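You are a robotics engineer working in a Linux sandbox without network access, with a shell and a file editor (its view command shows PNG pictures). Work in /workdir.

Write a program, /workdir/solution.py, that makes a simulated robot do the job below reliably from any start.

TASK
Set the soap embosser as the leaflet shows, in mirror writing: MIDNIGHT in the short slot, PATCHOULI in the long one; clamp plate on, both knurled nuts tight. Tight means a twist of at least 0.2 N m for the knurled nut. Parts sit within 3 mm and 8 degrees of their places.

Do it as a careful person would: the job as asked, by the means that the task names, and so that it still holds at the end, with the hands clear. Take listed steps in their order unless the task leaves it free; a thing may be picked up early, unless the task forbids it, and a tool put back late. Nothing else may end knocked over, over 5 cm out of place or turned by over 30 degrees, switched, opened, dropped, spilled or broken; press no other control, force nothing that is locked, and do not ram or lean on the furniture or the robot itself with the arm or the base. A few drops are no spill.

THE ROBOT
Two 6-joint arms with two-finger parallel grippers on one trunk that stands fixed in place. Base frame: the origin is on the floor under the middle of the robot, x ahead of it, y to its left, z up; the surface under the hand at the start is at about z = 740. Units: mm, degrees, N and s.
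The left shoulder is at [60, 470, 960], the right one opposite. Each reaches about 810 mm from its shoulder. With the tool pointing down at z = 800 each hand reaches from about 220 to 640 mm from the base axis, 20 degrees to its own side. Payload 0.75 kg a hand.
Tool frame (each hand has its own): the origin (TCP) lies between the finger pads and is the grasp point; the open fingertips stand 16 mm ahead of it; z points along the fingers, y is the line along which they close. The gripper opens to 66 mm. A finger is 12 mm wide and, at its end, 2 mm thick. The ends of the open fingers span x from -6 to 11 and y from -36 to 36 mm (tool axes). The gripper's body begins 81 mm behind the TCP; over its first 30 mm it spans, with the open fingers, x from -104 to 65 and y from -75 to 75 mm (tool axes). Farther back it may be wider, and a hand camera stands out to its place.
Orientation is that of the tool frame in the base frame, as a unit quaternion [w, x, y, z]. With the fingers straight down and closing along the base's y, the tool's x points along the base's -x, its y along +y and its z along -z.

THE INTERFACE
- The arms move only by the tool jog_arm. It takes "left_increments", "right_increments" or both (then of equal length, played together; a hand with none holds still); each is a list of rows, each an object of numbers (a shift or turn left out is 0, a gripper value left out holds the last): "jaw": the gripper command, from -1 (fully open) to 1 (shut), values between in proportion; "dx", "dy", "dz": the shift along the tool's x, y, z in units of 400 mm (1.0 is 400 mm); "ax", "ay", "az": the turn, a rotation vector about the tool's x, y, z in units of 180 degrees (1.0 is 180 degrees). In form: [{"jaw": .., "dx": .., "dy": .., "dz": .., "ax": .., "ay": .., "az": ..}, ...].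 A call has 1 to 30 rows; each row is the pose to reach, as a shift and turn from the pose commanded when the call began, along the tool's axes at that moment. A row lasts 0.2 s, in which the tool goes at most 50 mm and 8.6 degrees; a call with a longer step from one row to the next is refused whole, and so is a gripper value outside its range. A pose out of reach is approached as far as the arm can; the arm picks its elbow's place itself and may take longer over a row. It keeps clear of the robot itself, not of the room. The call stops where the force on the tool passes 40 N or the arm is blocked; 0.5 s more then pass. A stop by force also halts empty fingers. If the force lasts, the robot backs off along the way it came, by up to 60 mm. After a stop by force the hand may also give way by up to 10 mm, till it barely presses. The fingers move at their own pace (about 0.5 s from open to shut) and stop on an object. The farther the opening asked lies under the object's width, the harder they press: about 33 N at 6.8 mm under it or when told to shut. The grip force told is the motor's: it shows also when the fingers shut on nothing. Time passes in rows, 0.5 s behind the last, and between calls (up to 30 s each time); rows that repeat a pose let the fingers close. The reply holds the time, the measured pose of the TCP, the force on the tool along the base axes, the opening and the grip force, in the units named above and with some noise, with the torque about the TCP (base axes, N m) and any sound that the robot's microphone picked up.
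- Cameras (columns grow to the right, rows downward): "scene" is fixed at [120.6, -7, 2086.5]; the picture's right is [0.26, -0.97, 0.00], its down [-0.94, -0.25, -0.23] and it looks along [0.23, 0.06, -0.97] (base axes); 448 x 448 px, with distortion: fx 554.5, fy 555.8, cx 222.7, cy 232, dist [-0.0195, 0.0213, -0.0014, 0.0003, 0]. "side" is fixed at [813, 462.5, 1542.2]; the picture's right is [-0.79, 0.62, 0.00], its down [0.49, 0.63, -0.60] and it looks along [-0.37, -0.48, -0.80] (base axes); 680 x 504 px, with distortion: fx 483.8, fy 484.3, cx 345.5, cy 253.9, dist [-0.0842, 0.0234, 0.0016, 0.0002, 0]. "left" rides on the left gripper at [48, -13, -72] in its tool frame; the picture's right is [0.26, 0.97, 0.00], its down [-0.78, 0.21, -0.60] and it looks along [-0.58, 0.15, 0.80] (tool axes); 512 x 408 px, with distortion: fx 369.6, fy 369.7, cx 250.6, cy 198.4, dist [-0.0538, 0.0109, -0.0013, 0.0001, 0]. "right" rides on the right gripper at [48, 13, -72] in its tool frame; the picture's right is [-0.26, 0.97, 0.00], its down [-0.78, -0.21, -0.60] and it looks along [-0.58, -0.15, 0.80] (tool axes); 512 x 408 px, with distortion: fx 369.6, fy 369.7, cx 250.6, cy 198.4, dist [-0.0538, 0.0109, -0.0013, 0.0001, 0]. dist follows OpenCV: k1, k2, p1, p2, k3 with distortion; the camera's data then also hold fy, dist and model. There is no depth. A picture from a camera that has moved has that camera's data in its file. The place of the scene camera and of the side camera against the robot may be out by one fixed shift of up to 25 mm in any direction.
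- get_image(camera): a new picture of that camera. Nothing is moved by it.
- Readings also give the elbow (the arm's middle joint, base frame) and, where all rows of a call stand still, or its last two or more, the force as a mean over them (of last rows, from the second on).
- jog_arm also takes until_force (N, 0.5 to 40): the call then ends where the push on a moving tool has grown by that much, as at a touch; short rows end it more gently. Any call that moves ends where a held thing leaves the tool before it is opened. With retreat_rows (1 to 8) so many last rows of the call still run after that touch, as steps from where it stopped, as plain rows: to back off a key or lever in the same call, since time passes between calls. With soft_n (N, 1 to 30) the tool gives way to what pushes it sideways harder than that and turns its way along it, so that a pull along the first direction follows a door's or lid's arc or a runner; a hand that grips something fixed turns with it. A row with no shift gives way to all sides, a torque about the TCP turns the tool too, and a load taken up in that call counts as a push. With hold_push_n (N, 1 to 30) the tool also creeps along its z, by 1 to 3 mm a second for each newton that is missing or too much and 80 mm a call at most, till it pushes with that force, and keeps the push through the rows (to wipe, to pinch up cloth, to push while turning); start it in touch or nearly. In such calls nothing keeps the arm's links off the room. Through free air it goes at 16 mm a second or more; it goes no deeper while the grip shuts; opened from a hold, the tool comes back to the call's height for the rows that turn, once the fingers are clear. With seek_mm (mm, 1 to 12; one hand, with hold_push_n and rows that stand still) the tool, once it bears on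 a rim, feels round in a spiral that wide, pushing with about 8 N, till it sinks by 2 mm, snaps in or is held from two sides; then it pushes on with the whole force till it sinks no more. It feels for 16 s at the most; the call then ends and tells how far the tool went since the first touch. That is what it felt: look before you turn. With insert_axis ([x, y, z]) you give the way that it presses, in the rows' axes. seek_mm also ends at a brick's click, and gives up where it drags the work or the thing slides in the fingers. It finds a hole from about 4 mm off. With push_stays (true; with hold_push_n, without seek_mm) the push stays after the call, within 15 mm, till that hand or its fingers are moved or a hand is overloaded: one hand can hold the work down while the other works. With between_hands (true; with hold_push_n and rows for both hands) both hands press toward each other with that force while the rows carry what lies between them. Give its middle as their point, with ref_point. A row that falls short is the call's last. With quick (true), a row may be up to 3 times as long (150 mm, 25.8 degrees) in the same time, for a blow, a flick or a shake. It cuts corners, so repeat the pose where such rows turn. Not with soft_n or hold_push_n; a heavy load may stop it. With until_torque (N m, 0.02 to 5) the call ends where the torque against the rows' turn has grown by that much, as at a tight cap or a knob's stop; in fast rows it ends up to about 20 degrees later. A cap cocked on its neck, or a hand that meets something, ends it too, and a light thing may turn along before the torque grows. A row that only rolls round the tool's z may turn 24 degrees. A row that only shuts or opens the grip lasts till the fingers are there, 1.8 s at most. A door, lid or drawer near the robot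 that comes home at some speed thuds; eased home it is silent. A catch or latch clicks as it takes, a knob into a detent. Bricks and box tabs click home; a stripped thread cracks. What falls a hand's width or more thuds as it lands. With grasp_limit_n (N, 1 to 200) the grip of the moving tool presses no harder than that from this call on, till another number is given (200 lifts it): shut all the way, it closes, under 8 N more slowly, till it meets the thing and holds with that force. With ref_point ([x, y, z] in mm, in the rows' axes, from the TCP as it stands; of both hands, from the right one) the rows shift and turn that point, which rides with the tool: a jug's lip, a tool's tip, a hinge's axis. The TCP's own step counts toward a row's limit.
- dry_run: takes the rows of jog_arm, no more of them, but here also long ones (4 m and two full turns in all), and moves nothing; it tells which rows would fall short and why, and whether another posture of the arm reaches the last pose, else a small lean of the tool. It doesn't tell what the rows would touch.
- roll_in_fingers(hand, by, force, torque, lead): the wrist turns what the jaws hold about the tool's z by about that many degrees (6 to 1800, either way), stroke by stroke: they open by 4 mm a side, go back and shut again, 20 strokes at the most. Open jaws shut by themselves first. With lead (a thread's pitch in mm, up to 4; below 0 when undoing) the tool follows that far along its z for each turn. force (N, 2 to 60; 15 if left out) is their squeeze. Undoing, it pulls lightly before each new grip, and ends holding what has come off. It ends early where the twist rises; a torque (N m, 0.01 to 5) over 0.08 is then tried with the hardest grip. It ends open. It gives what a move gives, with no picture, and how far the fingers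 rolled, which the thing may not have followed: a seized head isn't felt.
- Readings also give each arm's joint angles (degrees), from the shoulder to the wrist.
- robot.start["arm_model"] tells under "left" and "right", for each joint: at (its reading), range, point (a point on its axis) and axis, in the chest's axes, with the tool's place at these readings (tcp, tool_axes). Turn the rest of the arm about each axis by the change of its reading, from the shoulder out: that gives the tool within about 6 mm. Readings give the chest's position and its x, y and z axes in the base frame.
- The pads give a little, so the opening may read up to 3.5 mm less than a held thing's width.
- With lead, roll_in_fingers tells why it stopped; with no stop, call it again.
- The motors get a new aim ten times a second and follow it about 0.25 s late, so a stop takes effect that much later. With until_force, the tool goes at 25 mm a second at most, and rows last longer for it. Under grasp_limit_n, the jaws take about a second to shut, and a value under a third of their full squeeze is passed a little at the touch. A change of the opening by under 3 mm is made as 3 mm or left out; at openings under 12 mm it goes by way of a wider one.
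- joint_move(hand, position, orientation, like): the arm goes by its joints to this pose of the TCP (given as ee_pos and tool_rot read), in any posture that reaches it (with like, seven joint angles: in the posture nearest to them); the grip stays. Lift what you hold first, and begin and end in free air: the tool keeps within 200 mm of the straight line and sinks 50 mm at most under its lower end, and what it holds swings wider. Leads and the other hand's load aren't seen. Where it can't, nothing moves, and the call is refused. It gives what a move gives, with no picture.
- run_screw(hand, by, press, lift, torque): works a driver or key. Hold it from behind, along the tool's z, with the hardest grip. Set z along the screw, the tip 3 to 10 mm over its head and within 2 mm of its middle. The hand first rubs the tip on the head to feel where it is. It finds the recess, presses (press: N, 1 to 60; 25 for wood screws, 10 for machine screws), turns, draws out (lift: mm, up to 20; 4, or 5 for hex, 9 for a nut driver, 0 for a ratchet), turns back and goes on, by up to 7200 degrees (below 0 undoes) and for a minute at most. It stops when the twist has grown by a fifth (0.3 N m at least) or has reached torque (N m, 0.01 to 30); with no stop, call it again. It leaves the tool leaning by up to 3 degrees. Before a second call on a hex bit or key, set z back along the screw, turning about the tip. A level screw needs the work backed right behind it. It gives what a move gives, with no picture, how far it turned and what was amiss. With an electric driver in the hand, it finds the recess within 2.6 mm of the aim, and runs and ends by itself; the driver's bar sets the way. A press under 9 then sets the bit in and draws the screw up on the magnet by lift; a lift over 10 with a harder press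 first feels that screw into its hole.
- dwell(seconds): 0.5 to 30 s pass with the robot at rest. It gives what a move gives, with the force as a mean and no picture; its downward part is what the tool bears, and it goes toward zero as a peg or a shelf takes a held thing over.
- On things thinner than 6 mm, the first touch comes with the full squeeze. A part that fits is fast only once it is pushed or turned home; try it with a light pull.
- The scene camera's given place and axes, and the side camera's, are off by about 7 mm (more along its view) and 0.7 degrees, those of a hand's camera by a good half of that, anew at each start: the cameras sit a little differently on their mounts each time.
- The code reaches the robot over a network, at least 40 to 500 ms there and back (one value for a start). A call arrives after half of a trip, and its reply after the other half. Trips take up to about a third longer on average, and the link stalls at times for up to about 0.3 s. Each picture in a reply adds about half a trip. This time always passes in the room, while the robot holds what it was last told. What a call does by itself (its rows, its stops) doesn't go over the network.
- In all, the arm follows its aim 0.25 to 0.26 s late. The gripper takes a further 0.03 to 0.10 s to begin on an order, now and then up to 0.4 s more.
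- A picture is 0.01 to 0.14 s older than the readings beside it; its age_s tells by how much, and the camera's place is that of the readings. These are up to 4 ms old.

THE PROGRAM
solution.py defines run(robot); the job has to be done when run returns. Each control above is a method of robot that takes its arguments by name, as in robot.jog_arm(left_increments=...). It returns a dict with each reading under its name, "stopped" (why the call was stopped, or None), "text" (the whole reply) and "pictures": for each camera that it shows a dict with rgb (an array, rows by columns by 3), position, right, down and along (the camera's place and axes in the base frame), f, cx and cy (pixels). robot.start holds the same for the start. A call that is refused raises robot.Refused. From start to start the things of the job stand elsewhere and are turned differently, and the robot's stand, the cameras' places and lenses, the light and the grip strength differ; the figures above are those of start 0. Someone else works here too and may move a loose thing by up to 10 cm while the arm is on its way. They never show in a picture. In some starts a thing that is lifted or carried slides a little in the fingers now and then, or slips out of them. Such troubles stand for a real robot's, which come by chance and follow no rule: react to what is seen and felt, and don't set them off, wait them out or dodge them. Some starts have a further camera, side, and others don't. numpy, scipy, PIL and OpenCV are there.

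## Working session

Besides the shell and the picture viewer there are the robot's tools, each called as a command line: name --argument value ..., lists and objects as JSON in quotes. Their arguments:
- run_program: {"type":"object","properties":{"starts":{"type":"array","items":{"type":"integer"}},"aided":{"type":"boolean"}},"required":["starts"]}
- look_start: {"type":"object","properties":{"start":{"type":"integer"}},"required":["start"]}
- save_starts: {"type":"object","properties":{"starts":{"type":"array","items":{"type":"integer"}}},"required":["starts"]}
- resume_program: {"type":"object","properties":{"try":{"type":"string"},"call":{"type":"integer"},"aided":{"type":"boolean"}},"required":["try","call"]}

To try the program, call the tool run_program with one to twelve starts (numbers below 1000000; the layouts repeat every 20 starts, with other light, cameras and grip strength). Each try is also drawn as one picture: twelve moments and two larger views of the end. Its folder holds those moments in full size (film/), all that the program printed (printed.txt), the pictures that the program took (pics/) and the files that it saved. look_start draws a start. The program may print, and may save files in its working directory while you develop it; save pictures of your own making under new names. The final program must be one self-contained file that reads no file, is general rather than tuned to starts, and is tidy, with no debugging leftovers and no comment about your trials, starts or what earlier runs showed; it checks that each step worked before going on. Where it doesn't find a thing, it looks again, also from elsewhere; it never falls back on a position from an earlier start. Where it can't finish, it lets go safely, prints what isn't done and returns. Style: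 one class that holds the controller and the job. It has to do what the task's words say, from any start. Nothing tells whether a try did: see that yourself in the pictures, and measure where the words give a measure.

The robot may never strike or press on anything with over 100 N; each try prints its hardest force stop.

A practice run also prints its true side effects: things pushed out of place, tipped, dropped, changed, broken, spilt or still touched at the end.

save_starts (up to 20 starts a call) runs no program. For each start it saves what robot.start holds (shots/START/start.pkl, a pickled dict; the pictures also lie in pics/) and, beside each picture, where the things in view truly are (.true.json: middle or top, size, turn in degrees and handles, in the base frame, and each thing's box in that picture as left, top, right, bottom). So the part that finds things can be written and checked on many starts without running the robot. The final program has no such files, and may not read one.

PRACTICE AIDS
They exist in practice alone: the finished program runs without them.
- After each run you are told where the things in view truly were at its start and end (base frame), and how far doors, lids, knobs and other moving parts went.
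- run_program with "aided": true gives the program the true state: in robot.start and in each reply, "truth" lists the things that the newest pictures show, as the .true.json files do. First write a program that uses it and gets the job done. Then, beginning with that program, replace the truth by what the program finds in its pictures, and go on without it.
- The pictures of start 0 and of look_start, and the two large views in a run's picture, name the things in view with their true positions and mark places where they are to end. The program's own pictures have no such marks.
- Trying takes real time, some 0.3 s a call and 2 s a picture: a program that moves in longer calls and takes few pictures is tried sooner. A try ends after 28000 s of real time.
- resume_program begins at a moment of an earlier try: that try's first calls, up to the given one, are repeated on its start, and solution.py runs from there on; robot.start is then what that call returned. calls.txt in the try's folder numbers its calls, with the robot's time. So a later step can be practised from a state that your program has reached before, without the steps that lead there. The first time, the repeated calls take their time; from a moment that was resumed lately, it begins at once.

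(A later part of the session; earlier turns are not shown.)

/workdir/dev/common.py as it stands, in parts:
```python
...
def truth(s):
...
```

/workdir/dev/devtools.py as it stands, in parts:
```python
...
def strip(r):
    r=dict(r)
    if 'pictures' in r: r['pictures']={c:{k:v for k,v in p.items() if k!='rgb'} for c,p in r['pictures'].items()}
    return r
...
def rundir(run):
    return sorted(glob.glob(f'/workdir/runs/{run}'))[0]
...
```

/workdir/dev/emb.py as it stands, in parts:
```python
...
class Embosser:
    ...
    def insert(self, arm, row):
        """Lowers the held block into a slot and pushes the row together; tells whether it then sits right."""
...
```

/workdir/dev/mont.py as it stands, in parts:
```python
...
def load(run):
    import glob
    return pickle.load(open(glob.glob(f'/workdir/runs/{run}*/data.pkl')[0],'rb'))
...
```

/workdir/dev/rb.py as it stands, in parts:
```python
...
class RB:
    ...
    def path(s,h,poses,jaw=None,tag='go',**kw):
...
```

```bash
cd /workdir; cat > dev/tlog.py <<'E'
import sys,re
run,lo,hi=sys.argv[1],int(sys.argv[2]),int(sys.argv[3]); line=''; on=False; last={}
for l in open(f'/workdir/runs/{run}/notes.txt'):
    w=l.split(); k=w[1]; b=re.findall(r'\[([^\]]*)\]',l)
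    if not lo<=int(w[0])<=hi: continue
    if k=='nut': last[w[2]]='%s(%s)'%(w[2][0],','.join('%.0f'%float(x) for x in b[0].split()[:2])+' z'+b[0].split()[2])
    elif k=='stroke': line+=' '+' '.join(last.values())+('%.0f'%float(w[4]))+('' if w[2]=='True' else '!'); last={}
    elif k=='tighten': line+='\n   %s %s T open%s drag%.0f [%s]'%(w[0],' '.join(last.values()),w[2][:4],float(w[3]),b[0].replace('.0','')); last={}
    elif k=='CHECK' and ('tightening' in l) or k in('TROUBLE','stays'): line+='\n'+l.strip()[:70]
print(line)
E
python dev/tlog.py 017_start16 180 1035 | cut -c1-420; echo; python dev/tlog.py 017_start9 300 1035 | cut -c1-420
```

```text
 r(-1,0 z5.7)11 r(-3,0 z5.6)11 l(-1,-0 z4.5)8 l(-1,1 z3.2)5
290 CHECK tightening the right nut l(-2,2 z2.8) r(-6,3 z4.7)9 r(-8,3 z4.7)8 r(-10,4 z4.6)5 r(-12,4 z4.5)13 r(-13,3 z4.1)11 r(-15,3 z3.9)10 r(-17,4 z3.7)10 r(-18,3 z3.6)11 r(-19,4 z3.4)8 r(-23,4 z3.2)9 r(-25,4 z2.8)9 r(-28,4 z2.5)11 r(-31,4 z2.4)12 r(-33,5 z2.0)9 r(-36,6 z1.9)14 r(-38,6 z1.7)19 r(-38,6 z1.4)12 r(-39,6 z0.7)12 r(-41,6 z0.7)15 r(-41,5 z0.5)11 r(-43,4 z0.3)11 r(-44,5 z0.2)-13!
   486 r(-46,5 z0.1) T open24.3 drag11 [19 15 10 4 -6 -7 -3 10 16 12 10 9 2 -5 2]
   506 r(-47,6 z0.1) T open24.5 drag11 [16 16 10 8 2 -1 -15 3 9 17 18 9 10 -2 -5]
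   528 r(-49,7 z0.2) T open24.7 drag11 [10 16 13 8 5 2 -7 2 15 19 13 5 5 0 -3]
   551 r(-50,7 z0.2) T open24.7 drag11 [11 20 14 6 4 0 -5 2 11 24 15 9 11 2 0]
554 TROUBLE the nut did not get tight
609 stays left 0.71 0.71 [-1.2 -0.6 1.9]
609 stays right 0.82 0.82 [0.1 -1.0 -2.6]
615 CHECK tightening the right nut
   638 l(-2,1 z3.1) r(-50,9 z-0.3) T open23.0 drag11 [9 -2 -3 3 -6 8 15 14 15 1 3] r(-51,9 z-0.4)-17!
   667 r(-52,10 z-0.4) T open24.1 drag11 [6 9 6 -1 -8 7 11 9 10 13 2 -1 4 10 15] r(-54,10 z-0.3)-13!
   695 r(-55,9 z-0.3) T open24.3 drag11 [11 11 6 1 -1 6 22 24 10 12 8 6 -8 11 13]
   718 r(-54,10 z-0.5) T open25.1 drag11 [7 8 8 4 9 -2 -2 0 17 10 21 11 5 2 -2]
   741 r(-55,10 z-0.2) T open24.3 drag11 [5 16 6 7 9 4 0 -4 9 13 0 7 3 -7 7] r(-55,11 z-0.0)30 r(-56,11 z-0.0)-7!
   775 r(-55,11 z-0.1) T open23.2 drag11 [1 6 10 8 6 -17 -17 -6 5 12 12 9 -3] r(-56,12 z-0.0)37 r(-56,12 z-0.2)-9!
   813 r(-55,13 z-0.5) T open23.4 drag11 [-9 8 10 13 6 7 2 -3 -7 7 13 14 -5 -3 8] r(-56,14 z-0.2)-6!
   846 r(-57,14 z-0.6) T open23.2 drag11 [-5 0 9 12 13 10 5 -1 1 -1 8 11 3 -11 -5] r(-57,14 z-0.3)-5!
   876 r(-58,14 z-0.3) T open25.1 drag11 [-10 -7 -1 14 12 11 9 1 2 0 5 7 16 21 4]
   897 r(-60,14 z-0.3) T open0.00 drag11 [0 -2 -1 10 11 15 11 0 -2 -2 9 7 -6] r(-52,14 z-0.3)-10!
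   928 r(-56,16 z-0.3) T open23.0 drag11 [-3 -11 2 9 16 14 8 4 3 -11 3 9 18 8 -1]
931 CHECK tightening the left nut r(-60,17 z-0.1) l(2,6 z2.7)8 l(3,7 z2.2)4 l(4,8 z1.9)4 l(3,8 z1.6)6 l(4,8 z1.1)12 l(6,8 z0.7)6 l(4,8 z0.1)7 l(4,8 z-0.3)9 l(4,8 z-0.5)6 l(4,8 z-1.1)7 l(4,8 z-1.5)7 l(4,8 z-1.9)3!
1030 TROUBLE the fingers missed the nut

 r(-1,0 z6.0)6 r(-1,0 z5.6)9 l(1,1 z5.7)3 l(1,1 z5.4)11
421 CHECK tightening the right nut l(-2,3 z4.9) r(-2,15 z5.9)14 r(-4,15 z5.4)11 r(-4,15 z4.8)8 r(-3,15 z4.7)10 r(-4,15 z4.4)10 r(-4,15 z3.9)11 r(-6,15 z3.7)12 r(-6,15 z3.5)11 r(-7,14 z3.5)8 r(-7,14 z3.2)11 r(-10,14 z3.0)13 r(-10,14 z2.8)10 r(-10,14 z2.2)9 r(-11,14 z1.7)8 r(-11,14 z2.0)13 r(-10,14 z1.5)10 r(-10,14 z1.4)15 r(-12,14 z1.2)10 r(-14,13 z0.9)7 r(-14,13 z0.5)-22!
   615 r(-11,14 z0.5) T open24.8 drag10 [16 14 9 3 7 8 8 11 8 9 28 19 13 35 17]
   629 r(-16,15 z0.4) T open24.5 drag10 [26 16 14 4 20 27 30]
632 CHECK tightening the left nut r(-19,16 z0.7) l(-2,1 z4.9)9 l(-2,1 z4.9)6 l(-2,2 z4.3)8 l(-2,1 z3.9)6 l(-0,1 z3.6)7 l(0,2 z3.4)9 l(1,1 z3.3)7 l(-0,2 z2.8)14 l(0,2 z2.6)8 l(-0,3 z2.1)13 l(0,3 z1.6)10 l(1,3 z1.2)12 l(1,2 z1.4)7 l(1,3 z0.8)15 l(1,3 z0.5)-19!
   765 l(-2,4 z0.1) T open24.4 drag8 [8.5 13.5 20.5 30.5 36.5]
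768 CHECK tightening the right nut
   789 l(-2,4 z0.1) r(-27,20 z0.7) T open24.8 drag10 [28 22 16 8 -2 9 27 31]
```

```bash
cd /workdir; export OMP_NUM_THREADS=1; cat > t.py <<'E'
import sys; sys.path.insert(0,'/workdir/dev')
from dv import *
for run,hi in (('017_start16',745),('017_start9',800)):
    d=pickle.load(open(rundir(run)+'/log.pkl','rb')); line=''; ops=''; prev=None
    for i,l in enumerate(d['log'][:hi]):
        r=l['reply']; w=l['why']
        if 'right_increments' in l['kw'] and w[-3:-1]==['swing','drive'] and w[-4] in('stroke','tighten'):
            q=r['right_tool_rot']; z=Rotation.from_quat([*q[1:],q[0]]).as_matrix()[:,2]; t=100*np.dot(r['right_wrist_torque'],z)/z[2]
            if w[-4]=='tighten' and prev!=i-1: line+=ops+'\n T%d:'%(i+1); ops='  |'
            if w[-4]=='stroke' and ops: line+=ops+'\n'; ops=''
            line+=' %.0f%s'%(t,'!' if r['stopped'] else ''); prev=i
            if w[-4]=='tighten': ops+=' %.0f'%(10*(r['right_opening']-24))
    print(run,line+ops)
for s in range(20):
    p=[t for t in truth(s) if 'plate' in t['name']][0]['centre']; x,y=p[0]+110,p[1]
    print((s,int(x),int(y),int(np.hypot(x-60,y-101+470)),int(np.hypot(x-60,y+101-470))),end=' ')
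E
python t.py
```

```text
017_start16  9 4 -2 -2 -2 9 4 6 3 4 1 4 6 13 13 -1 10 12 10 10 10 6 21 -8!
 T472: 27 25 19 13 2 0 -3 19 30 20 16 17 11 1 13  | 3 7 9 11 9 7 3 3 5 9 11 11 9 5 3
 T492: 21 19 17 9 8 3 -16 16 23 26 24 15 18 -3 -4  | 3 5 9 11 11 9 5 3 5 5 9 11 9 7 5
 T514: 13 25 17 14 7 7 -7 7 17 25 17 12 4 1 -6  | 3 5 7 9 11 9 7 3 3 5 9 11 11 9 7
 T537: 19 26 14 12 7 4 -2 5 20 33 24 15 21 11 11  | 3 5 5 9 11 9 9 5 3 5 9 9 11 9 7
 T628: 17 7 3 9 -3 17 20 19 22 8 11  | 9 11 9 9 5 3 3 5 5 -2 -10
 -10!
 T653: 13 15 13 4 -4 11 24 8 13 15 1 1 3 16 17  | 9 11 11 9 5 3 3 5 9 11 9 5 3 3 1
 -6!
 T681: 16 18 12 5 3 5 26 30 12 11 7 14 -4 11 15  | 7 9 11 9 7 3 3 5 9 11 11 9 3 3 3
 T704: 13 12 23 7 7 -4 -3 -4 22 9 23 9 3 -0 -3  | 5 5 9 11 11 11 7 5 5 9 11 13 13 13 11
 T727: 9 25 12 10 11 6 2 -6 8 15 22 14 6 -8 10  | 3 5 7 9 11 11 9 5 5 5 9 11 11 5 3
017_start9  4 -3 -6 -2 -5 12 12 2 8 1 9 -4 12 10 6 12 8 5 23 20 -4 -16!
 T601: 19 16 18 8 16 9 22 17 16 17 23 23 22 40 20  | 3 3 3 3 3 3 3 3 3 3 3 3 4 4 8
 T623: 28 18 17 8 24 26 29  | 8 8 8 5 3 3 5
 T782: 32 24 16 10 -4 6 28 27  | 8 8 9 8 6 4 4 8
(0, 452, 56, 578, 501) (1, 502, 106, 648, 514) (2, 452, 156, 655, 446) (3, 502, 106, 648, 514) (4, 452, -44, 509, 569) (5, 452, 6, 542, 534) (6, 452, 106, 615, 472) (7, 452, 6, 542, 534) (8, 452, 56, 578, 501) (9, 552, 56, 650, 583) (10, 452, 6, 542, 534) (11, 552, 56, 650, 583) (12, 502, 6, 579, 571) (13, 502, 6, 579, 571) (14, 452, 6, 542, 534) (15, 452, 156, 655, 446) (16, 452, 156, 655, 446) (17, 502, 106, 648, 514) (18, 502, 6, 579, 571) (19, 502, 56, 613, 541) 
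```

```bash
cd /workdir; export OMP_NUM_THREADS=1; cat > dev/tq.py <<'E'
import sys; sys.path.insert(0,'/workdir/dev')
from dv import *
for run in sys.argv[1:]:
    run,_,rng=run.partition(':'); lo,hi=map(int,(rng or '0-9999').split('-'))
    d=pickle.load(open(rundir(run)+'/log.pkl','rb')); line=''; ops=''; prev=None; b=d.get('base',0)
    for i,l in enumerate(d['log']):
        r=l['reply']; w=l['why']; n='left' if 'left_increments' in l['kw'] else 'right'
        if lo<=i+1+b<=hi and w[-3:-1]==['swing','drive'] and w[-4] in('stroke','tighten'):
            q=r[n+'_tool_rot']; z=Rotation.from_quat([*q[1:],q[0]]).as_matrix()[:,2]; t=100*np.dot(r[n+'_wrist_torque'],z)/z[2]
            if w[-4]=='tighten' and prev!=i-1: line+=ops+'\n T%d %s F%.0f:'%(i+1+b,n[0],r[n+'_grasp_force']); ops='  |'
            if w[-4]=='stroke' and ops: line+=ops+'\n'; ops=''
            line+=' %.0f%s'%(t,'!' if r['stopped'] else ''); prev=i
            if w[-4]=='tighten': ops+=' %.0f'%(10*(r[n+'_opening']-24))
    print(run,line+ops)
E
python dev/tq.py 017_start4 017_start18 017_start9:750-770 017_start16:1000-1200; python dev/tlog.py 017_start4 400 700 | cut -c1-400 | tail -8;  python - <<'E'
import pickle,glob
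for f in sorted(glob.glob('/workdir/runs/01[46]_*/log.pkl')):
    d=pickle.load(open(f,'rb')); F={n:max([l['reply'].get(n+'_grasp_force',0) for l in d['log']]) for n in ('left','right')}; print(f.split('/')[-2][9:],F['left'],F['right'],end='; ')
E
```

```text
017_start4  10 10 13 3 6 12 10 12 7 10 13 6 11 11 7 -14!
 T459 r F25: 29 12 13 14 19 7  | 7 7 2 0 -2 -7
 -20!
 T481 r F26: 14 19 9 13 17 7  | 7 7 2 0 -2 -7
 -13!
 T502 r F25: 24 14 21 15 11 19 24 35 33 26 16 18 4 17 30  | 7 10 10 10 7 5 5 5 7 10 10 7 5 5 2
 T524 r F25: 32 32 25 10 17 26 -5 17 -7  | 5 7 7 5 0 0 -5 -5 -14
 T539 r F25: 33 25 22 8 14 17 21 11 -0  | 5 7 7 5 0 0 0 -5 -17
 T554 r F25: 31 22 18 3 11 20 9  | 5 7 5 0 -2 -2 -7
 9 10 7 7 10 10 9 7 4 4 10 -18!
 T750 l F26: 22 19 17 9 15 26 28 35 28 21 9 8 17 26 26  | 10 10 10 7 5 5 5 7 7 10 10 7 2 2 2
 T773 l F25: 25 22 -2 9 10 23 4 14  | 7 10 7 5 2 0 -5 -12
 T789 l F25: 31 25 21 8 12 17 9 2  | 7 7 10 5 2 0 0 -10
 T805 l F24: 27 29 4 10 15 20 5  | 5 7 5 0 -2 -2 -7
 T829 r F25: 33 31 28 10 11 19 19 20  | 5 7 7 5 2 0 0 -7
 T844 r F25: 28 31 17 12 4 16 24 18  | 2 5 7 2 0 -2 -2 -7
 T860 r F25: 26 32 25 6 5 15 23 13  | 2 5 7 7 0 -2 -5 -7
 T876 r F25: 19 32 33 21 11 12 15 20 13 -6  | 2 5 7 7 7 2 0 0 -5 -24
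017_start18  12 11 10 5 7 8 5 7 9 9 11 6 9 14 5 -21!
 T375 r F30: 13 27 39 33 32 7 7 14 24 11  | 2 2 2 5 8 5 2 -1 -1 -8
 T392 r F30: 11 9 39 39  | 5 2 2 5
 10 10 10 10 8 11 9 9 10 12 11 -24!
 T506 l F31: 13 21 25 33 30 34 33 29 10 13 22 27 2!  | 2 2 2 2 2 2 5 5 2 -1 -4 -4 -240
 T528 l F30: 28 27 12 13 17 22 36 37 17 11 13 21 -2  | 8 8 8 5 2 2 2 5 5 2 -4 -4 -8
 T548 l F30: 32 33 25 18 3 16 27 24 22 8 8  | 8 8 8 8 5 2 2 2 2 -1 -8
 T565 l F30: 44 33 28 18 19 27 18 5  | 5 5 8 5 -1 -1 -4 -8
 T585 r F30: 23 29 34 41 34  | 2 2 2 2 2
017_start9  -16!
 T761 l F33: 16 22 31 35 41  | 3 3 3 4 4
017_start16  6 8 3! -21!
 T1108 l F23: 22 19 12 11 14 22 27 21 21 16 18 11 19 19 26  | 9 11 9 5 3 3 5 9 11 11 9 3 3 3 3
 T1130 l F23: 21 18 16 10 12 21 27 26 19 21 12 9 11 27 25  | 9 11 9 7 5 3 5 9 11 11 9 5 3 3 5
 T1152 l F23: 21 19 16 13 11 23 31 24 21 17 14 9 14 25 25  | 9 11 11 9 5 3 5 9 11 11 9 5 3 3 5
 T1175 l F23: 22 22 17 14 13 24 29 24 23 19 12 5 17 22 28  | 11 11 11 9 5 5 5 9 11 11 9 5 3 3 5
   464 r(-6,8 z-0.8) T open23.3 drag10 [21 3 3 5 11 -3] r(-6,8 z-0.3)-19!
   486 r(-5,8 z-0.7) T open23.3 drag10 [6 11 -1 2 9 -4] r(-8,8 z-0.7)-12!
   516 r(-8,8 z-0.5) T open24.2 drag10 [15 3 12 6 1 10 14 26 24 16 6 9 -5 8 20]
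   532 r(-9,8 z-0.6) T open22.6 drag10 [23 22 16 -1 8 17 -15 8 -17]
   547 r(-9,8 z-0.1) T open22.3 drag10 [25 15 12 -2 4 7 12 1 -10]
   560 r(-9,8 z-0.1) T open23.3 drag10 [21 12 8 -7 2 11 -1]
563 CHECK tightening the left nut r(-8,9 z-0.4) l(-4,4 z4.4)9 l(-1,4 z3.8)10 l(-2,3 z3.2)6 l(-2,4 z2.9)5 l(-2,4 z2.5)11 l(-6,4 z2.1)8 l(-5,4 z1.7)9 l(-5,3 z1.2)6 l(-5,3 z0.8)3 l(-7,3 z0.2)3
661 TROUBLE the nut is not on its stud
1 33.8 33.7; 10 32.9 32.9; 5 30.8 30.5; 6 29.6 29.4; 0 34.0 33.7; 11 29.9 29.5; 12 33.7 33.6; 14 21.7 21.8; 16 23.9 23.9; 18 30.8 30.7; 2 33.9 33.8; 4 25.9 25.7; 8 33.8 33.7; 9 33.5 33.7; 
```

```bash
cd /workdir && cp dev/wrap.py solution.py && cat solution.py && wc -l dev/emb.py && sed -n '/The nuts. Each hand/,$p' dev/emb.py
```

```text
import sys; sys.path.insert(0,'/workdir/dev')
import emb, devtools, traceback
from emb import *
def run(robot):
    r=devtools.Recorder(robot); j=Embosser(r); devtools.attach(j,r)
    try: j.start(); j.work()
    except Exception: traceback.print_exc(file=sys.stdout,limit=-2)
    r.save()
1937 dev/emb.py
    # The nuts. Each hand works the stud on its own side.

    def on_stud(self, arm, height):
        """The pose of a nut on a hand's stud, so far above its seat."""
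        return self.on_frame(height + NUT_HEIGHT - NUT_HEAD / 2) @ shift(y=arm.side * STUD_Y)

    def turning_way(self, arm):
        """The grip on a nut and the span of yaw that give the longest strokes, clear of the other hand."""
        points, ways = hand_points(NUT.width + 12), []
        for tilt in (0, -12, 12, -20, 20, -28, 28, -34, 34):
            grip, runs, last = grip_on(NUT, np.eye(4), np.array([0, 1, 0]), tilt), [[]], None
            for yaw in np.arange(360, -361, -7.5):
                tool = self.on_stud(arm, 5) @ turn_z(yaw) @ invert(grip)
                q = self.solve(arm, tool)
                good = (min(leeway(q), leeway(self.solve(arm, shift(z=25) @ tool))) > 6
                        and (arm.side * place(invert(self.frame.pose) @ tool, points)[:, 1]).min() > 12)
                if not good or last is not None and abs(q - last).max() > 40:
                    runs.append([])
                runs[-1] += [yaw] * bool(good)
                last = q
            run = max(runs, key=len)
            run = run[max(0, len(run) - 21) // 2:][:21]
            if len(run) > 2:
                ways.append(Record(grip=grip, first=run[0], last=run[-1], merit=len(run) - abs(tilt) / 4))
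        if not ways:
            raise Trouble("the stud is out of reach")
        return max(ways, key=lambda way: way.merit)

    def fetch_nut(self, arm, way):
        """Takes a nut as it is to be turned, laying it flat or passing it over on the way if need be."""
        def wanted(hand, grip):
            return 0 if hand is arm and angle(grip[:3, 2], way.grip[:3, 2]) < 4 else np.inf

        nuts = [thing for thing in self.loose if thing.shape is NUT]
        if not nuts:
            raise Trouble("no nut was found")
        nut = max(nuts, key=lambda thing: arm.side * thing.pose[1, 3])
        for _ in range(5):
            grasp = self.plan(nut, wanted, (0, 1, 2) if nut.pose[2, 2] > 0.997 else (1, 2))
            self.note("plan", grasp.arm.name, grasp.tilt, grasp.cost, grasp.stop is not None, nut.pose[2, 2])
            self.approach(nut, grasp)
            self.pick(nut, grasp)
            if grasp.stop is None:
                return nut
            self.put_down(grasp.arm, grasp.stop)
        raise Trouble("it took too many moves")

    def sight_stud(self, arm, view):
        """Follows the plate in a near view, and a hand's stud, which need not stand in the middle of its bore."""
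        self.move_frame(level(self.frame.pose, BOARD_Z + FRAME_HEIGHT))
        plate = self.refind(self.plate, view, 9)
        plate = fit(PLATE, plate.pose, [view], [2, 2, 1, 0.3, 0.3, 1], (3, 2, 2), [arm.held] + self.fitted())
        foot, steps = plate.pose @ shift(y=arm.side * STUD_Y), np.arange(-2.4, 2.5, 0.2)
        foot = foot @ turn_z(heading(place(invert(foot), view.camera[:3, 3])))
        guess, = search_edges(STUD, [foot], grid(steps, steps), [view], [], 1)
        stud = fit(STUD, guess, [view], [0.5, 0.5, 0.01, 0.01, 0.01, 0.01], (2, 2), [arm.held])
        self.note("stud", plate.score, plate.count, untwist(invert(self.plate.pose) @ plate.pose), stud.score, stud.count, untwist(invert(foot) @ stud.pose)[:2])
        if plate.score < 0.5:
            raise Trouble("the plate is not where it was")
        aside = (stud.pose[:3, 3] - foot[:3, 3]) * (stud.score > 0.45)
        self.move_frame(shift(*aside) @ plate.pose @ shift(z=-PLATE_THICKNESS))

    def nut_has_sunk(self, arm):
        """Whether a look shows the held nut upright and down over the end of its stud."""
        view = self.check_grip(arm)
        plate = fit(PLATE, self.plate.pose, [view], [2, 2, 2, 0.4, 0.4, 0.7], (12, 9, 6, 4, 3, 2),
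                    [arm.held] + self.fitted())
        nut = invert(plate.pose @ invert(self.plate.pose) @ self.on_stud(arm, 0)) @ arm.held.pose
        self.note("sunk", plate.score, plate.count, plate.spread[2], nut[:3, 3], angle(nut[:3, 2], [0, 0, 1]), self.readings[arm.name + "_contact_force"])
        return nut[2, 3] < STUD_HEIGHT - PLATE_THICKNESS - 2 and np.hypot(*nut[:2, 3]) < 3.5 and nut[2, 2] > 0.985

    def lower_nut(self, arm, way, aside=(0, 0)):
        """Lowers the held nut onto its stud, stirring it if it stays on top; tells whether it has gone on."""
        top = STUD_HEIGHT - PLATE_THICKNESS

        def grip():
            return shift(*arm.grip[:3, 3] - way.grip[:3, 3]) @ way.grip

        def tool(height):
            return self.on_stud(arm, height) @ shift(*aside) @ turn_z(way.first) @ invert(grip())

        self.travel(arm, tool(top + 25) @ shift(x=-9))
        self.sight_stud(arm, self.check_grip(arm))
        self.slide(arm, tool(top + 3.5))
        self.settle(arm, tool(top + 3), [0.5, 0.5, 1.2, 1.5, 1.5, 3], grip())
        self.note("over", aside, (invert(self.on_stud(arm, 0)) @ self.tool(arm) @ grip())[:3, 3])
        pressed = shift(z=tool(top - 5)[2, 3] - self.tool(arm)[2, 3]) @ self.tool(arm)
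        self.slide(arm, pressed, pace=3, free=False)
        self.note("down", (invert(self.on_stud(arm, 0)) @ self.tool(arm) @ grip())[:3, 3])
        if self.nut_has_sunk(arm):
            return True
        spiral = [turn_z(40 * i)[:3, 0] * 2.8 * min(1, i / 12, (24 - i) / 3) for i in range(25)]
        self.slide(arm, *[shift(*point) @ pressed for point in spiral], pace=3, free=False)
        self.note("stirred", (invert(self.on_stud(arm, 0)) @ self.tool(arm) @ grip())[:3, 3])
        if self.nut_has_sunk(arm):
            return True
        self.slide(arm, tool(top + 20))
        return False

    def start_nut(self, arm):
        """Puts a nut on a hand's stud and gives it its first turn."""
        self.clear(self.plate)
        way = self.turning_way(arm)
        self.note("way", arm.name, way.first, way.last, way.grip[0, 2])
        nut = self.fetch_nut(arm, way)
        if not any(self.lower_nut(arm, way) for _ in range(4)):
            raise Trouble("the nut did not go onto its stud")
        self.loose, self.rounds, arm.held = without(self.loose, nut), 0, None
        arm.nut = Record(shape=NUT, pose=self.on_stud(arm, 6), seat=self.on_stud(arm, 0)[:3, 3],
                         way=way, drags=[], twist=0.0)
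        self.swing(arm, way.last, (0, 0, -1))
        self.set_jaws(arm, NUT.width + 12)
        self.swing(arm, way.first)
        for _ in range(2):
            self.stroke(arm)
        self.slide(arm, backed_off(self.tool(arm), 30))

    def around_nut(self, arm, yaw):
        return arm.nut.pose @ turn_z(yaw) @ invert(arm.nut.way.grip)

    def sight_nut(self, arm):
        """Looks where the nut under a hand stands by now."""
        nut, view, steps = arm.nut, self.look(arm), np.arange(-16, 16.1, 0.4)
        guess, = search_edges(NUT, [nut.pose], grid(steps, steps), [view], [], 1)
        found = max((fit(NUT, pose, [view], [1.5, 1.5, 1.5, 0.5, 0.5, 0.01], (6, 4, 3, 2))
                     for pose in (guess, nut.pose)), key=lambda found: found.score)
        self.note("nut", arm.name, found.score, found.pose[:3, 3] - nut.seat)
        if found.score < 0.4:
            raise Trouble("the nut is not on its stud")
        nut.pose = shift(*found.pose[:3, 3] - nut.pose[:3, 3]) @ nut.pose

    def stays_on(self, arm, views):
        """Whether a hand's nut is on its stud, by the views at hand or else by closer ones."""
        middle = self.on_stud(arm, 3)[:3, 3]
        for closer in (False, True):
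            seeing = self.close_views(middle, [(-0.5, 0, 1), (0.3, 0, 1)]) if closer else self.views_of(middle, views)
            found = max((judge(fit(NUT, self.on_stud(arm, height), seeing, [1.5, 1.5, 1, 1, 1, 0.01], (5, 3, 2)), seeing)
                         for height in (0, 3, 6)), key=lambda found: found.merit)
            self.note("stays", arm.name, found.score, found.merit, found.pose[:3, 3] - middle)
            if found.merit > 0.45 and np.hypot(*found.pose[:2, 3] - middle[:2]) < 3.5:
                arm.nut.pose = shift(*found.pose[:3, 3] - middle) @ self.on_stud(arm, 3)
                return True
        return False

    def reach_nut(self, arm, yaw):
        """Brings the open hand round its nut."""
        if apart(self.tool(arm), self.around_nut(arm, yaw)) < 12:
            self.set_jaws(arm, NUT.width + 12)
            self.swing(arm, yaw)
        else:
            self.travel(arm, backed_off(self.around_nut(arm, yaw), 30), opening=NUT.width + 14)
            self.sight_nut(arm)
            self.slide(arm, self.around_nut(arm, yaw))

    def grip_nut(self, arm, yaw):
        self.reach_nut(arm, yaw)
        self.sight_nut(arm)
        self.settle(arm, self.around_nut(arm, yaw), [1.3, 1.5, 1.5, 1.5, 1.5, 6], arm.nut.way.grip, 3)
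        self.set_jaws(arm, 0)
        if abs(self.opening(arm) - NUT.width + 1) > 2.5:
            raise Trouble("the fingers missed the nut")

    def swing(self, arm, yaw, drift=(0, 0, 0), pace=19.5, **options):
        """Turns a hand to a yaw about the axis on which it holds its nut; tells whether it got there."""
        if not arm.in_step:
            self.resync(arm)
        grip = arm.nut.way.grip
        axis = self.tool(arm) @ grip
        turn = (yaw - heading((invert(arm.nut.pose) @ axis)[:, 0]) + 180) % 360 - 180
        poses = [shift(*share * np.array(drift)) @ axis @ turn_z(share * turn) @ invert(grip)
                 for share in np.linspace(0, 1, 2 + int(abs(turn) / 7.7))[1:]]
        return abs(turn) < 1 or self.drive(arm, [self.solve(arm, pose) for pose in poses], pace, False, **options)

    def twist_felt(self, arm):
        return self.readings[arm.name + "_wrist_torque"][2]

    def stroke(self, arm):
        """Turns the nut on by one stroke, drawing a frame that has crept back; tells whether it ran freely."""
        nut = arm.nut
        self.grip_nut(arm, nut.way.first)
        crept = (nut.pose[:3, 3] - nut.seat) * [1, 1, 0]
        free = self.swing(arm, nut.way.last, (crept.clip(-3, 3) - crept).clip(-2, 2), until_torque=0.14)
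        self.note("stroke", free, self.opening(arm), 100 * self.twist_felt(arm), self.readings["stopped"])
        nut.drags += [self.twist_felt(arm)] * free
        self.set_jaws(arm, NUT.width + 12)
        return free

    def tighten(self, arm):
        """Turns the nut in small steps until it holds or rolls in the pads; gives the twist that it has borne."""
        nut, twists = arm.nut, [0, 0]
        first = min(nut.way.first, (nut.way.first + nut.way.last) / 2 + 30)
        self.grip_nut(arm, first)
        for yaw in np.arange(first - 4, max(first - 61, nut.way.last - 5), -4):
            self.swing(arm, yaw, pace=8)
            twists.append(self.twist_felt(arm) - min(0.1, np.median(nut.drags or [0.1])))
            if sum(twists[-2:]) / 2 > 1.4 * TIGHT or self.opening(arm) < NUT.width - 1.6:
                break
        self.note("tighten", self.opening(arm), 100 * np.median(nut.drags or [0.1]), 100 * np.array(twists[2:]))
        self.set_jaws(arm, NUT.width + 12)
        return np.convolve(twists, [0.5, 0.5]).max()

    def screw_down(self, arm, helper):
        """Runs a nut down and tightens it, while the other hand steadies the frame by the other nut."""
        nut, way, twists = arm.nut, helper.nut.way, []
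        self.grip_nut(helper, (way.first + way.last) / 2)
        for _ in range(int(15 * 360 / (nut.way.first - nut.way.last))):
            if nut.twist < 0.15 and self.stroke(arm):
                continue
            nut.twist = self.tighten(arm)
            twists += [nut.twist] * int(nut.twist >= 0.15)
            if nut.twist > 1.4 * TIGHT or len(twists) == 4:
                break
        for hand in (arm, helper):
            self.set_jaws(hand, NUT.width + 12)
        if max(twists, default=0) < TIGHT:
            raise Trouble("the nut did not get tight")
        if nut.pose[2, 3] > nut.seat[2] + 3.5:
            raise Trouble("the nut has jammed above the plate")
        self.rounds += 1

    # The job.

    def note(self, *words):
        pass

    def check(self, *words):
        pass

    def start(self):
        for arm in self.arms.values():
            self.park(arm)
        self.find_layout()
        views = self.calibrate()
        self.map_clutter(views)
        self.survey(views)
        if len(self.loose) < PARTS:
            self.look_again()

    def next_step(self):
        """What is to be done next, in words and as a method with its arguments; None once all is done."""
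        left, right = self.arms["left"], self.arms["right"]
        for row, word in WORDS.items():
            if len(self.rows[row]) < len(word):
                return f"letter {len(self.rows[row]) + 1} of {word}", self.set_letter, row
        if not self.plate_on:
            return "the clamp plate", self.lay_plate
        for arm in (right, left):
            if not arm.nut:
                return f"putting on the {arm.name} nut", self.start_nut, arm
        if self.rounds < 3:
            arm, helper = (left, right) if self.rounds % 2 else (right, left)
            return f"tightening the {arm.name} nut", self.screw_down, arm, helper
        return None

    def recover(self):
        """Frees the hands after a mishap and looks at everything anew."""
        self.mishaps += [self.attempt] * (self.attempt is not None)
        self.attempt = None
        for arm in self.arms.values():
            self.free_hand(arm)
        self.look_again()
        self.note("found", *[reading(thing) or ("nut" if thing.shape is NUT else "?") for thing in self.loose])
        if len(self.loose) + len(self.fitted()) >= PARTS:
            self.lost = []

    def work(self):
        """Goes through the steps; one that goes wrong is tried again a few times."""
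        failures, shaken = Counter(), False
        while self.next_step():
            name = self.next_step()[0]
            try:
                if shaken:
                    self.recover()
                name, step, *arguments = self.next_step()
                self.check(name)
                step(*arguments)
                shaken = False
            except (Trouble, self.robot.Refused) as trouble:
                print(f"Trouble with {name}: {trouble}.")
                self.note("TROUBLE", trouble)
                self.check("trouble")
                failures[name], shaken = failures[name] + 1, True
                if failures[name] > 5:
                    break
        for arm in self.arms.values():
            self.free_hand(arm)
```

```bash
cd /workdir && grep -n "^class \|^def \|    def \|^    # " dev/emb.py | awk -F'[:(]' '{printf "%s:%s; ", $1, $2}' | sed 's/    def //g; s/def //g' | cut -c1-4500
```

```text
24:shift; 28:turn_y; 33:turn_z; 38:twist; 45:untwist; 49:place; 53:heading; 57:pointing; 62:grid; 66:unit; 70:angle; 74:apart; 78:level; 83:swivelled; 89:without; 100:forward; 105:inverse; 118:jacobian; 124:leeway; 131:rectangle; 136:circle; 141:outline; 145:make_shape; 166:board_shape; 171:frame_shape; 179:plate_shape; 188:block_shape; 203:nut_shape; 214:stud_shape; 222:battens_shape; 230:distance; 236:resting; 251:fingertips_shape; 259:finger_sections; 265:box_surface; 274:hand_points; 279:width_along; 283:grip_on; 300:backed_off; 307:make_view; 325:project; 338:sample; 344:hidden; 359:edge_pixels; 368:find_edges; 384:visible; 392:match_edges; 403:fit; 430:edge_field; 443:search_edges; 471:colour_of; 477:search_face; 500:arc; 524:letter_template; 534:read_letter; 551:tint; 565:judge; 575:upright; 579:reading; 587:blank_out; 596:class Trouble; 600:class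 Embosser; 603:    # Joint offsets, the shoulder's shift and lean, the camera's shift and turn about the fingertips.; 605:    # A joint sticks within a band about its aim. The band's middle, then its half width; 606:    # constant and as so much for 100 mm of the hand's lever on that joint.; 611:    # How unwilling each joint is to make a fine correction.; 614:__init__; 622:make_arm; 632:    # Where the hands truly are.; 634:reported; 640:opening; 643:joints; 650:base; 653:tool; 657:mount; 660:solve; 663:    # Moving.; 665:call; 670:resync; 683:play; 701:lag; 708:learn_lag; 718:drive; 736:slide; 746:settle; 762:rows_between; 774:fitted; 778:obstacles; 781:crowding; 796:route; 802:raised; 808:travel; 825:park; 828:    # Looking.; 830:look; 842:find_fingers; 855:high_viewpoint; 868:find_layout; 878:register; 891:adjust; 897:    errors; 914:align; 931:calibrate; 963:scan; 973:    sees; 997:map_clutter; 1016:floor; 1026:views_of; 1044:find_at; 1055:spots; 1081:viewpoint; 1099:use; 1105:close_views; 1116:inspect; 1125:survey; 1156:explain; 1160:has_room; 1164:refind; 1172:move_frame; 1179:relocate; 1188:look_again; 1215:    # Planning how to take a thing.; 1217:effort; 1232:grasps; 1249:free_spots; 1261:plan; 1272:    best_grasp; 1288:    best_stop; 1309:    # Taking and leaving things.; 1311:set_jaws; 1314:confirm; 1325:approach; 1331:pick; 1348:check_grip; 1368:release; 1377:put_down; 1389:free_hand; 1407:clear; 1416:    # Setting the letters.; 1418:in_slot; 1422:along_slot; 1425:slot_places; 1434:setting_cost; 1445:    wanted; 1452:sight_frame; 1465:sits_right; 1485:stays_set; 1491:insert; 1500:    tool; 1503:    where; 1506:    move; 1542:next_block; 1554:set_letter; 1584:    # The plate.; 1586:on_frame; 1590:lower_plate; 1592:    tool; 1595:    where; 1618:lay_plate; 1621: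    wanted; 1652:    # The nuts. Each hand works the stud on its own side.; 1654:on_stud; 1658:turning_way; 1680:fetch_nut; 1682:    wanted; 1699:sight_stud; 1714:nut_has_sunk; 1723:lower_nut; 1727:    grip; 1730:    tool; 1751:start_nut; 1769:around_nut; 1772:sight_nut; 1783:stays_on; 1796:reach_nut; 1806:grip_nut; 1814:swing; 1825:twist_felt; 1828:stroke; 1839:tighten; 1853:screw_down; 1872:    # The job.; 1874:note; 1877:check; 1880:start; 1890:next_step; 1906:recover; 1917:work; 
```

```bash
cd /workdir && sed -n '1,75p' dev/emb.py
```

```text
"""Sets the soap embosser: two words in mirror writing, the clamp plate and two knurled nuts."""
from collections import Counter
from itertools import product
from types import SimpleNamespace as Record

import cv2
import numpy as np
from numpy.linalg import inv as invert
from scipy import ndimage
from scipy.optimize import least_squares, linear_sum_assignment
from scipy.spatial import ConvexHull
from scipy.spatial.transform import Rotation

TABLE_Z, BOARD_Z = 740.0, 748.0
SIDES = {"left": 1, "right": -1}
FULL_OPENING = 66.1
WORDS = {1: "MIDNIGHT", -1: "PATCHOULI"}
PARTS = 20
TIGHT = 0.2


# Poses are 4 x 4 matrices; lengths are in mm and angles in degrees.

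def shift(x=0.0, y=0.0, z=0.0):
    return np.array([[1, 0, 0, x], [0, 1, 0, y], [0, 0, 1, z], [0, 0, 0, 1.0]])


def turn_y(degrees):
    c, s = np.cos(np.radians(degrees)), np.sin(np.radians(degrees))
    return np.array([[c, 0, s, 0], [0, 1, 0, 0], [-s, 0, c, 0], [0, 0, 0, 1.0]])


def turn_z(degrees):
    c, s = np.cos(np.radians(degrees)), np.sin(np.radians(degrees))
    return np.array([[c, -s, 0, 0], [s, c, 0, 0], [0, 0, 1, 0], [0, 0, 0, 1.0]])


def twist(vector):
    """The pose made of a shift and a rotation vector."""
    pose = shift(*vector[:3])
    pose[:3, :3] = cv2.Rodrigues(np.radians(np.asarray(vector[3:], float)))[0]
    return pose


def untwist(pose):
    return np.r_[pose[:3, 3], Rotation.from_matrix(pose[:3, :3]).as_rotvec(degrees=True)]


def place(pose, points):
    return np.asarray(points) @ pose[:3, :3].T + pose[:3, 3]


def heading(vector):
    return np.degrees(np.arctan2(vector[1], vector[0]))


def pointing(yaw, tilt):
    """A tool that points down, leaning about its closing line; a tilt above 0 lowers the camera."""
    return turn_z(yaw) @ turn_y(180 - tilt)


def grid(xs, ys, zs=(0,)):
    return np.stack(np.meshgrid(xs, ys, zs, indexing="ij"), -1).reshape(-1, 3).astype(float)


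def unit(vector):
    return np.asarray(vector) / np.linalg.norm(vector)


def angle(a, b):
    return np.degrees(np.arccos(np.clip(unit(a) @ unit(b), -1, 1)))


def apart(a, b):
    return np.linalg.norm(a[:3, 3] - b[:3, 3])
```

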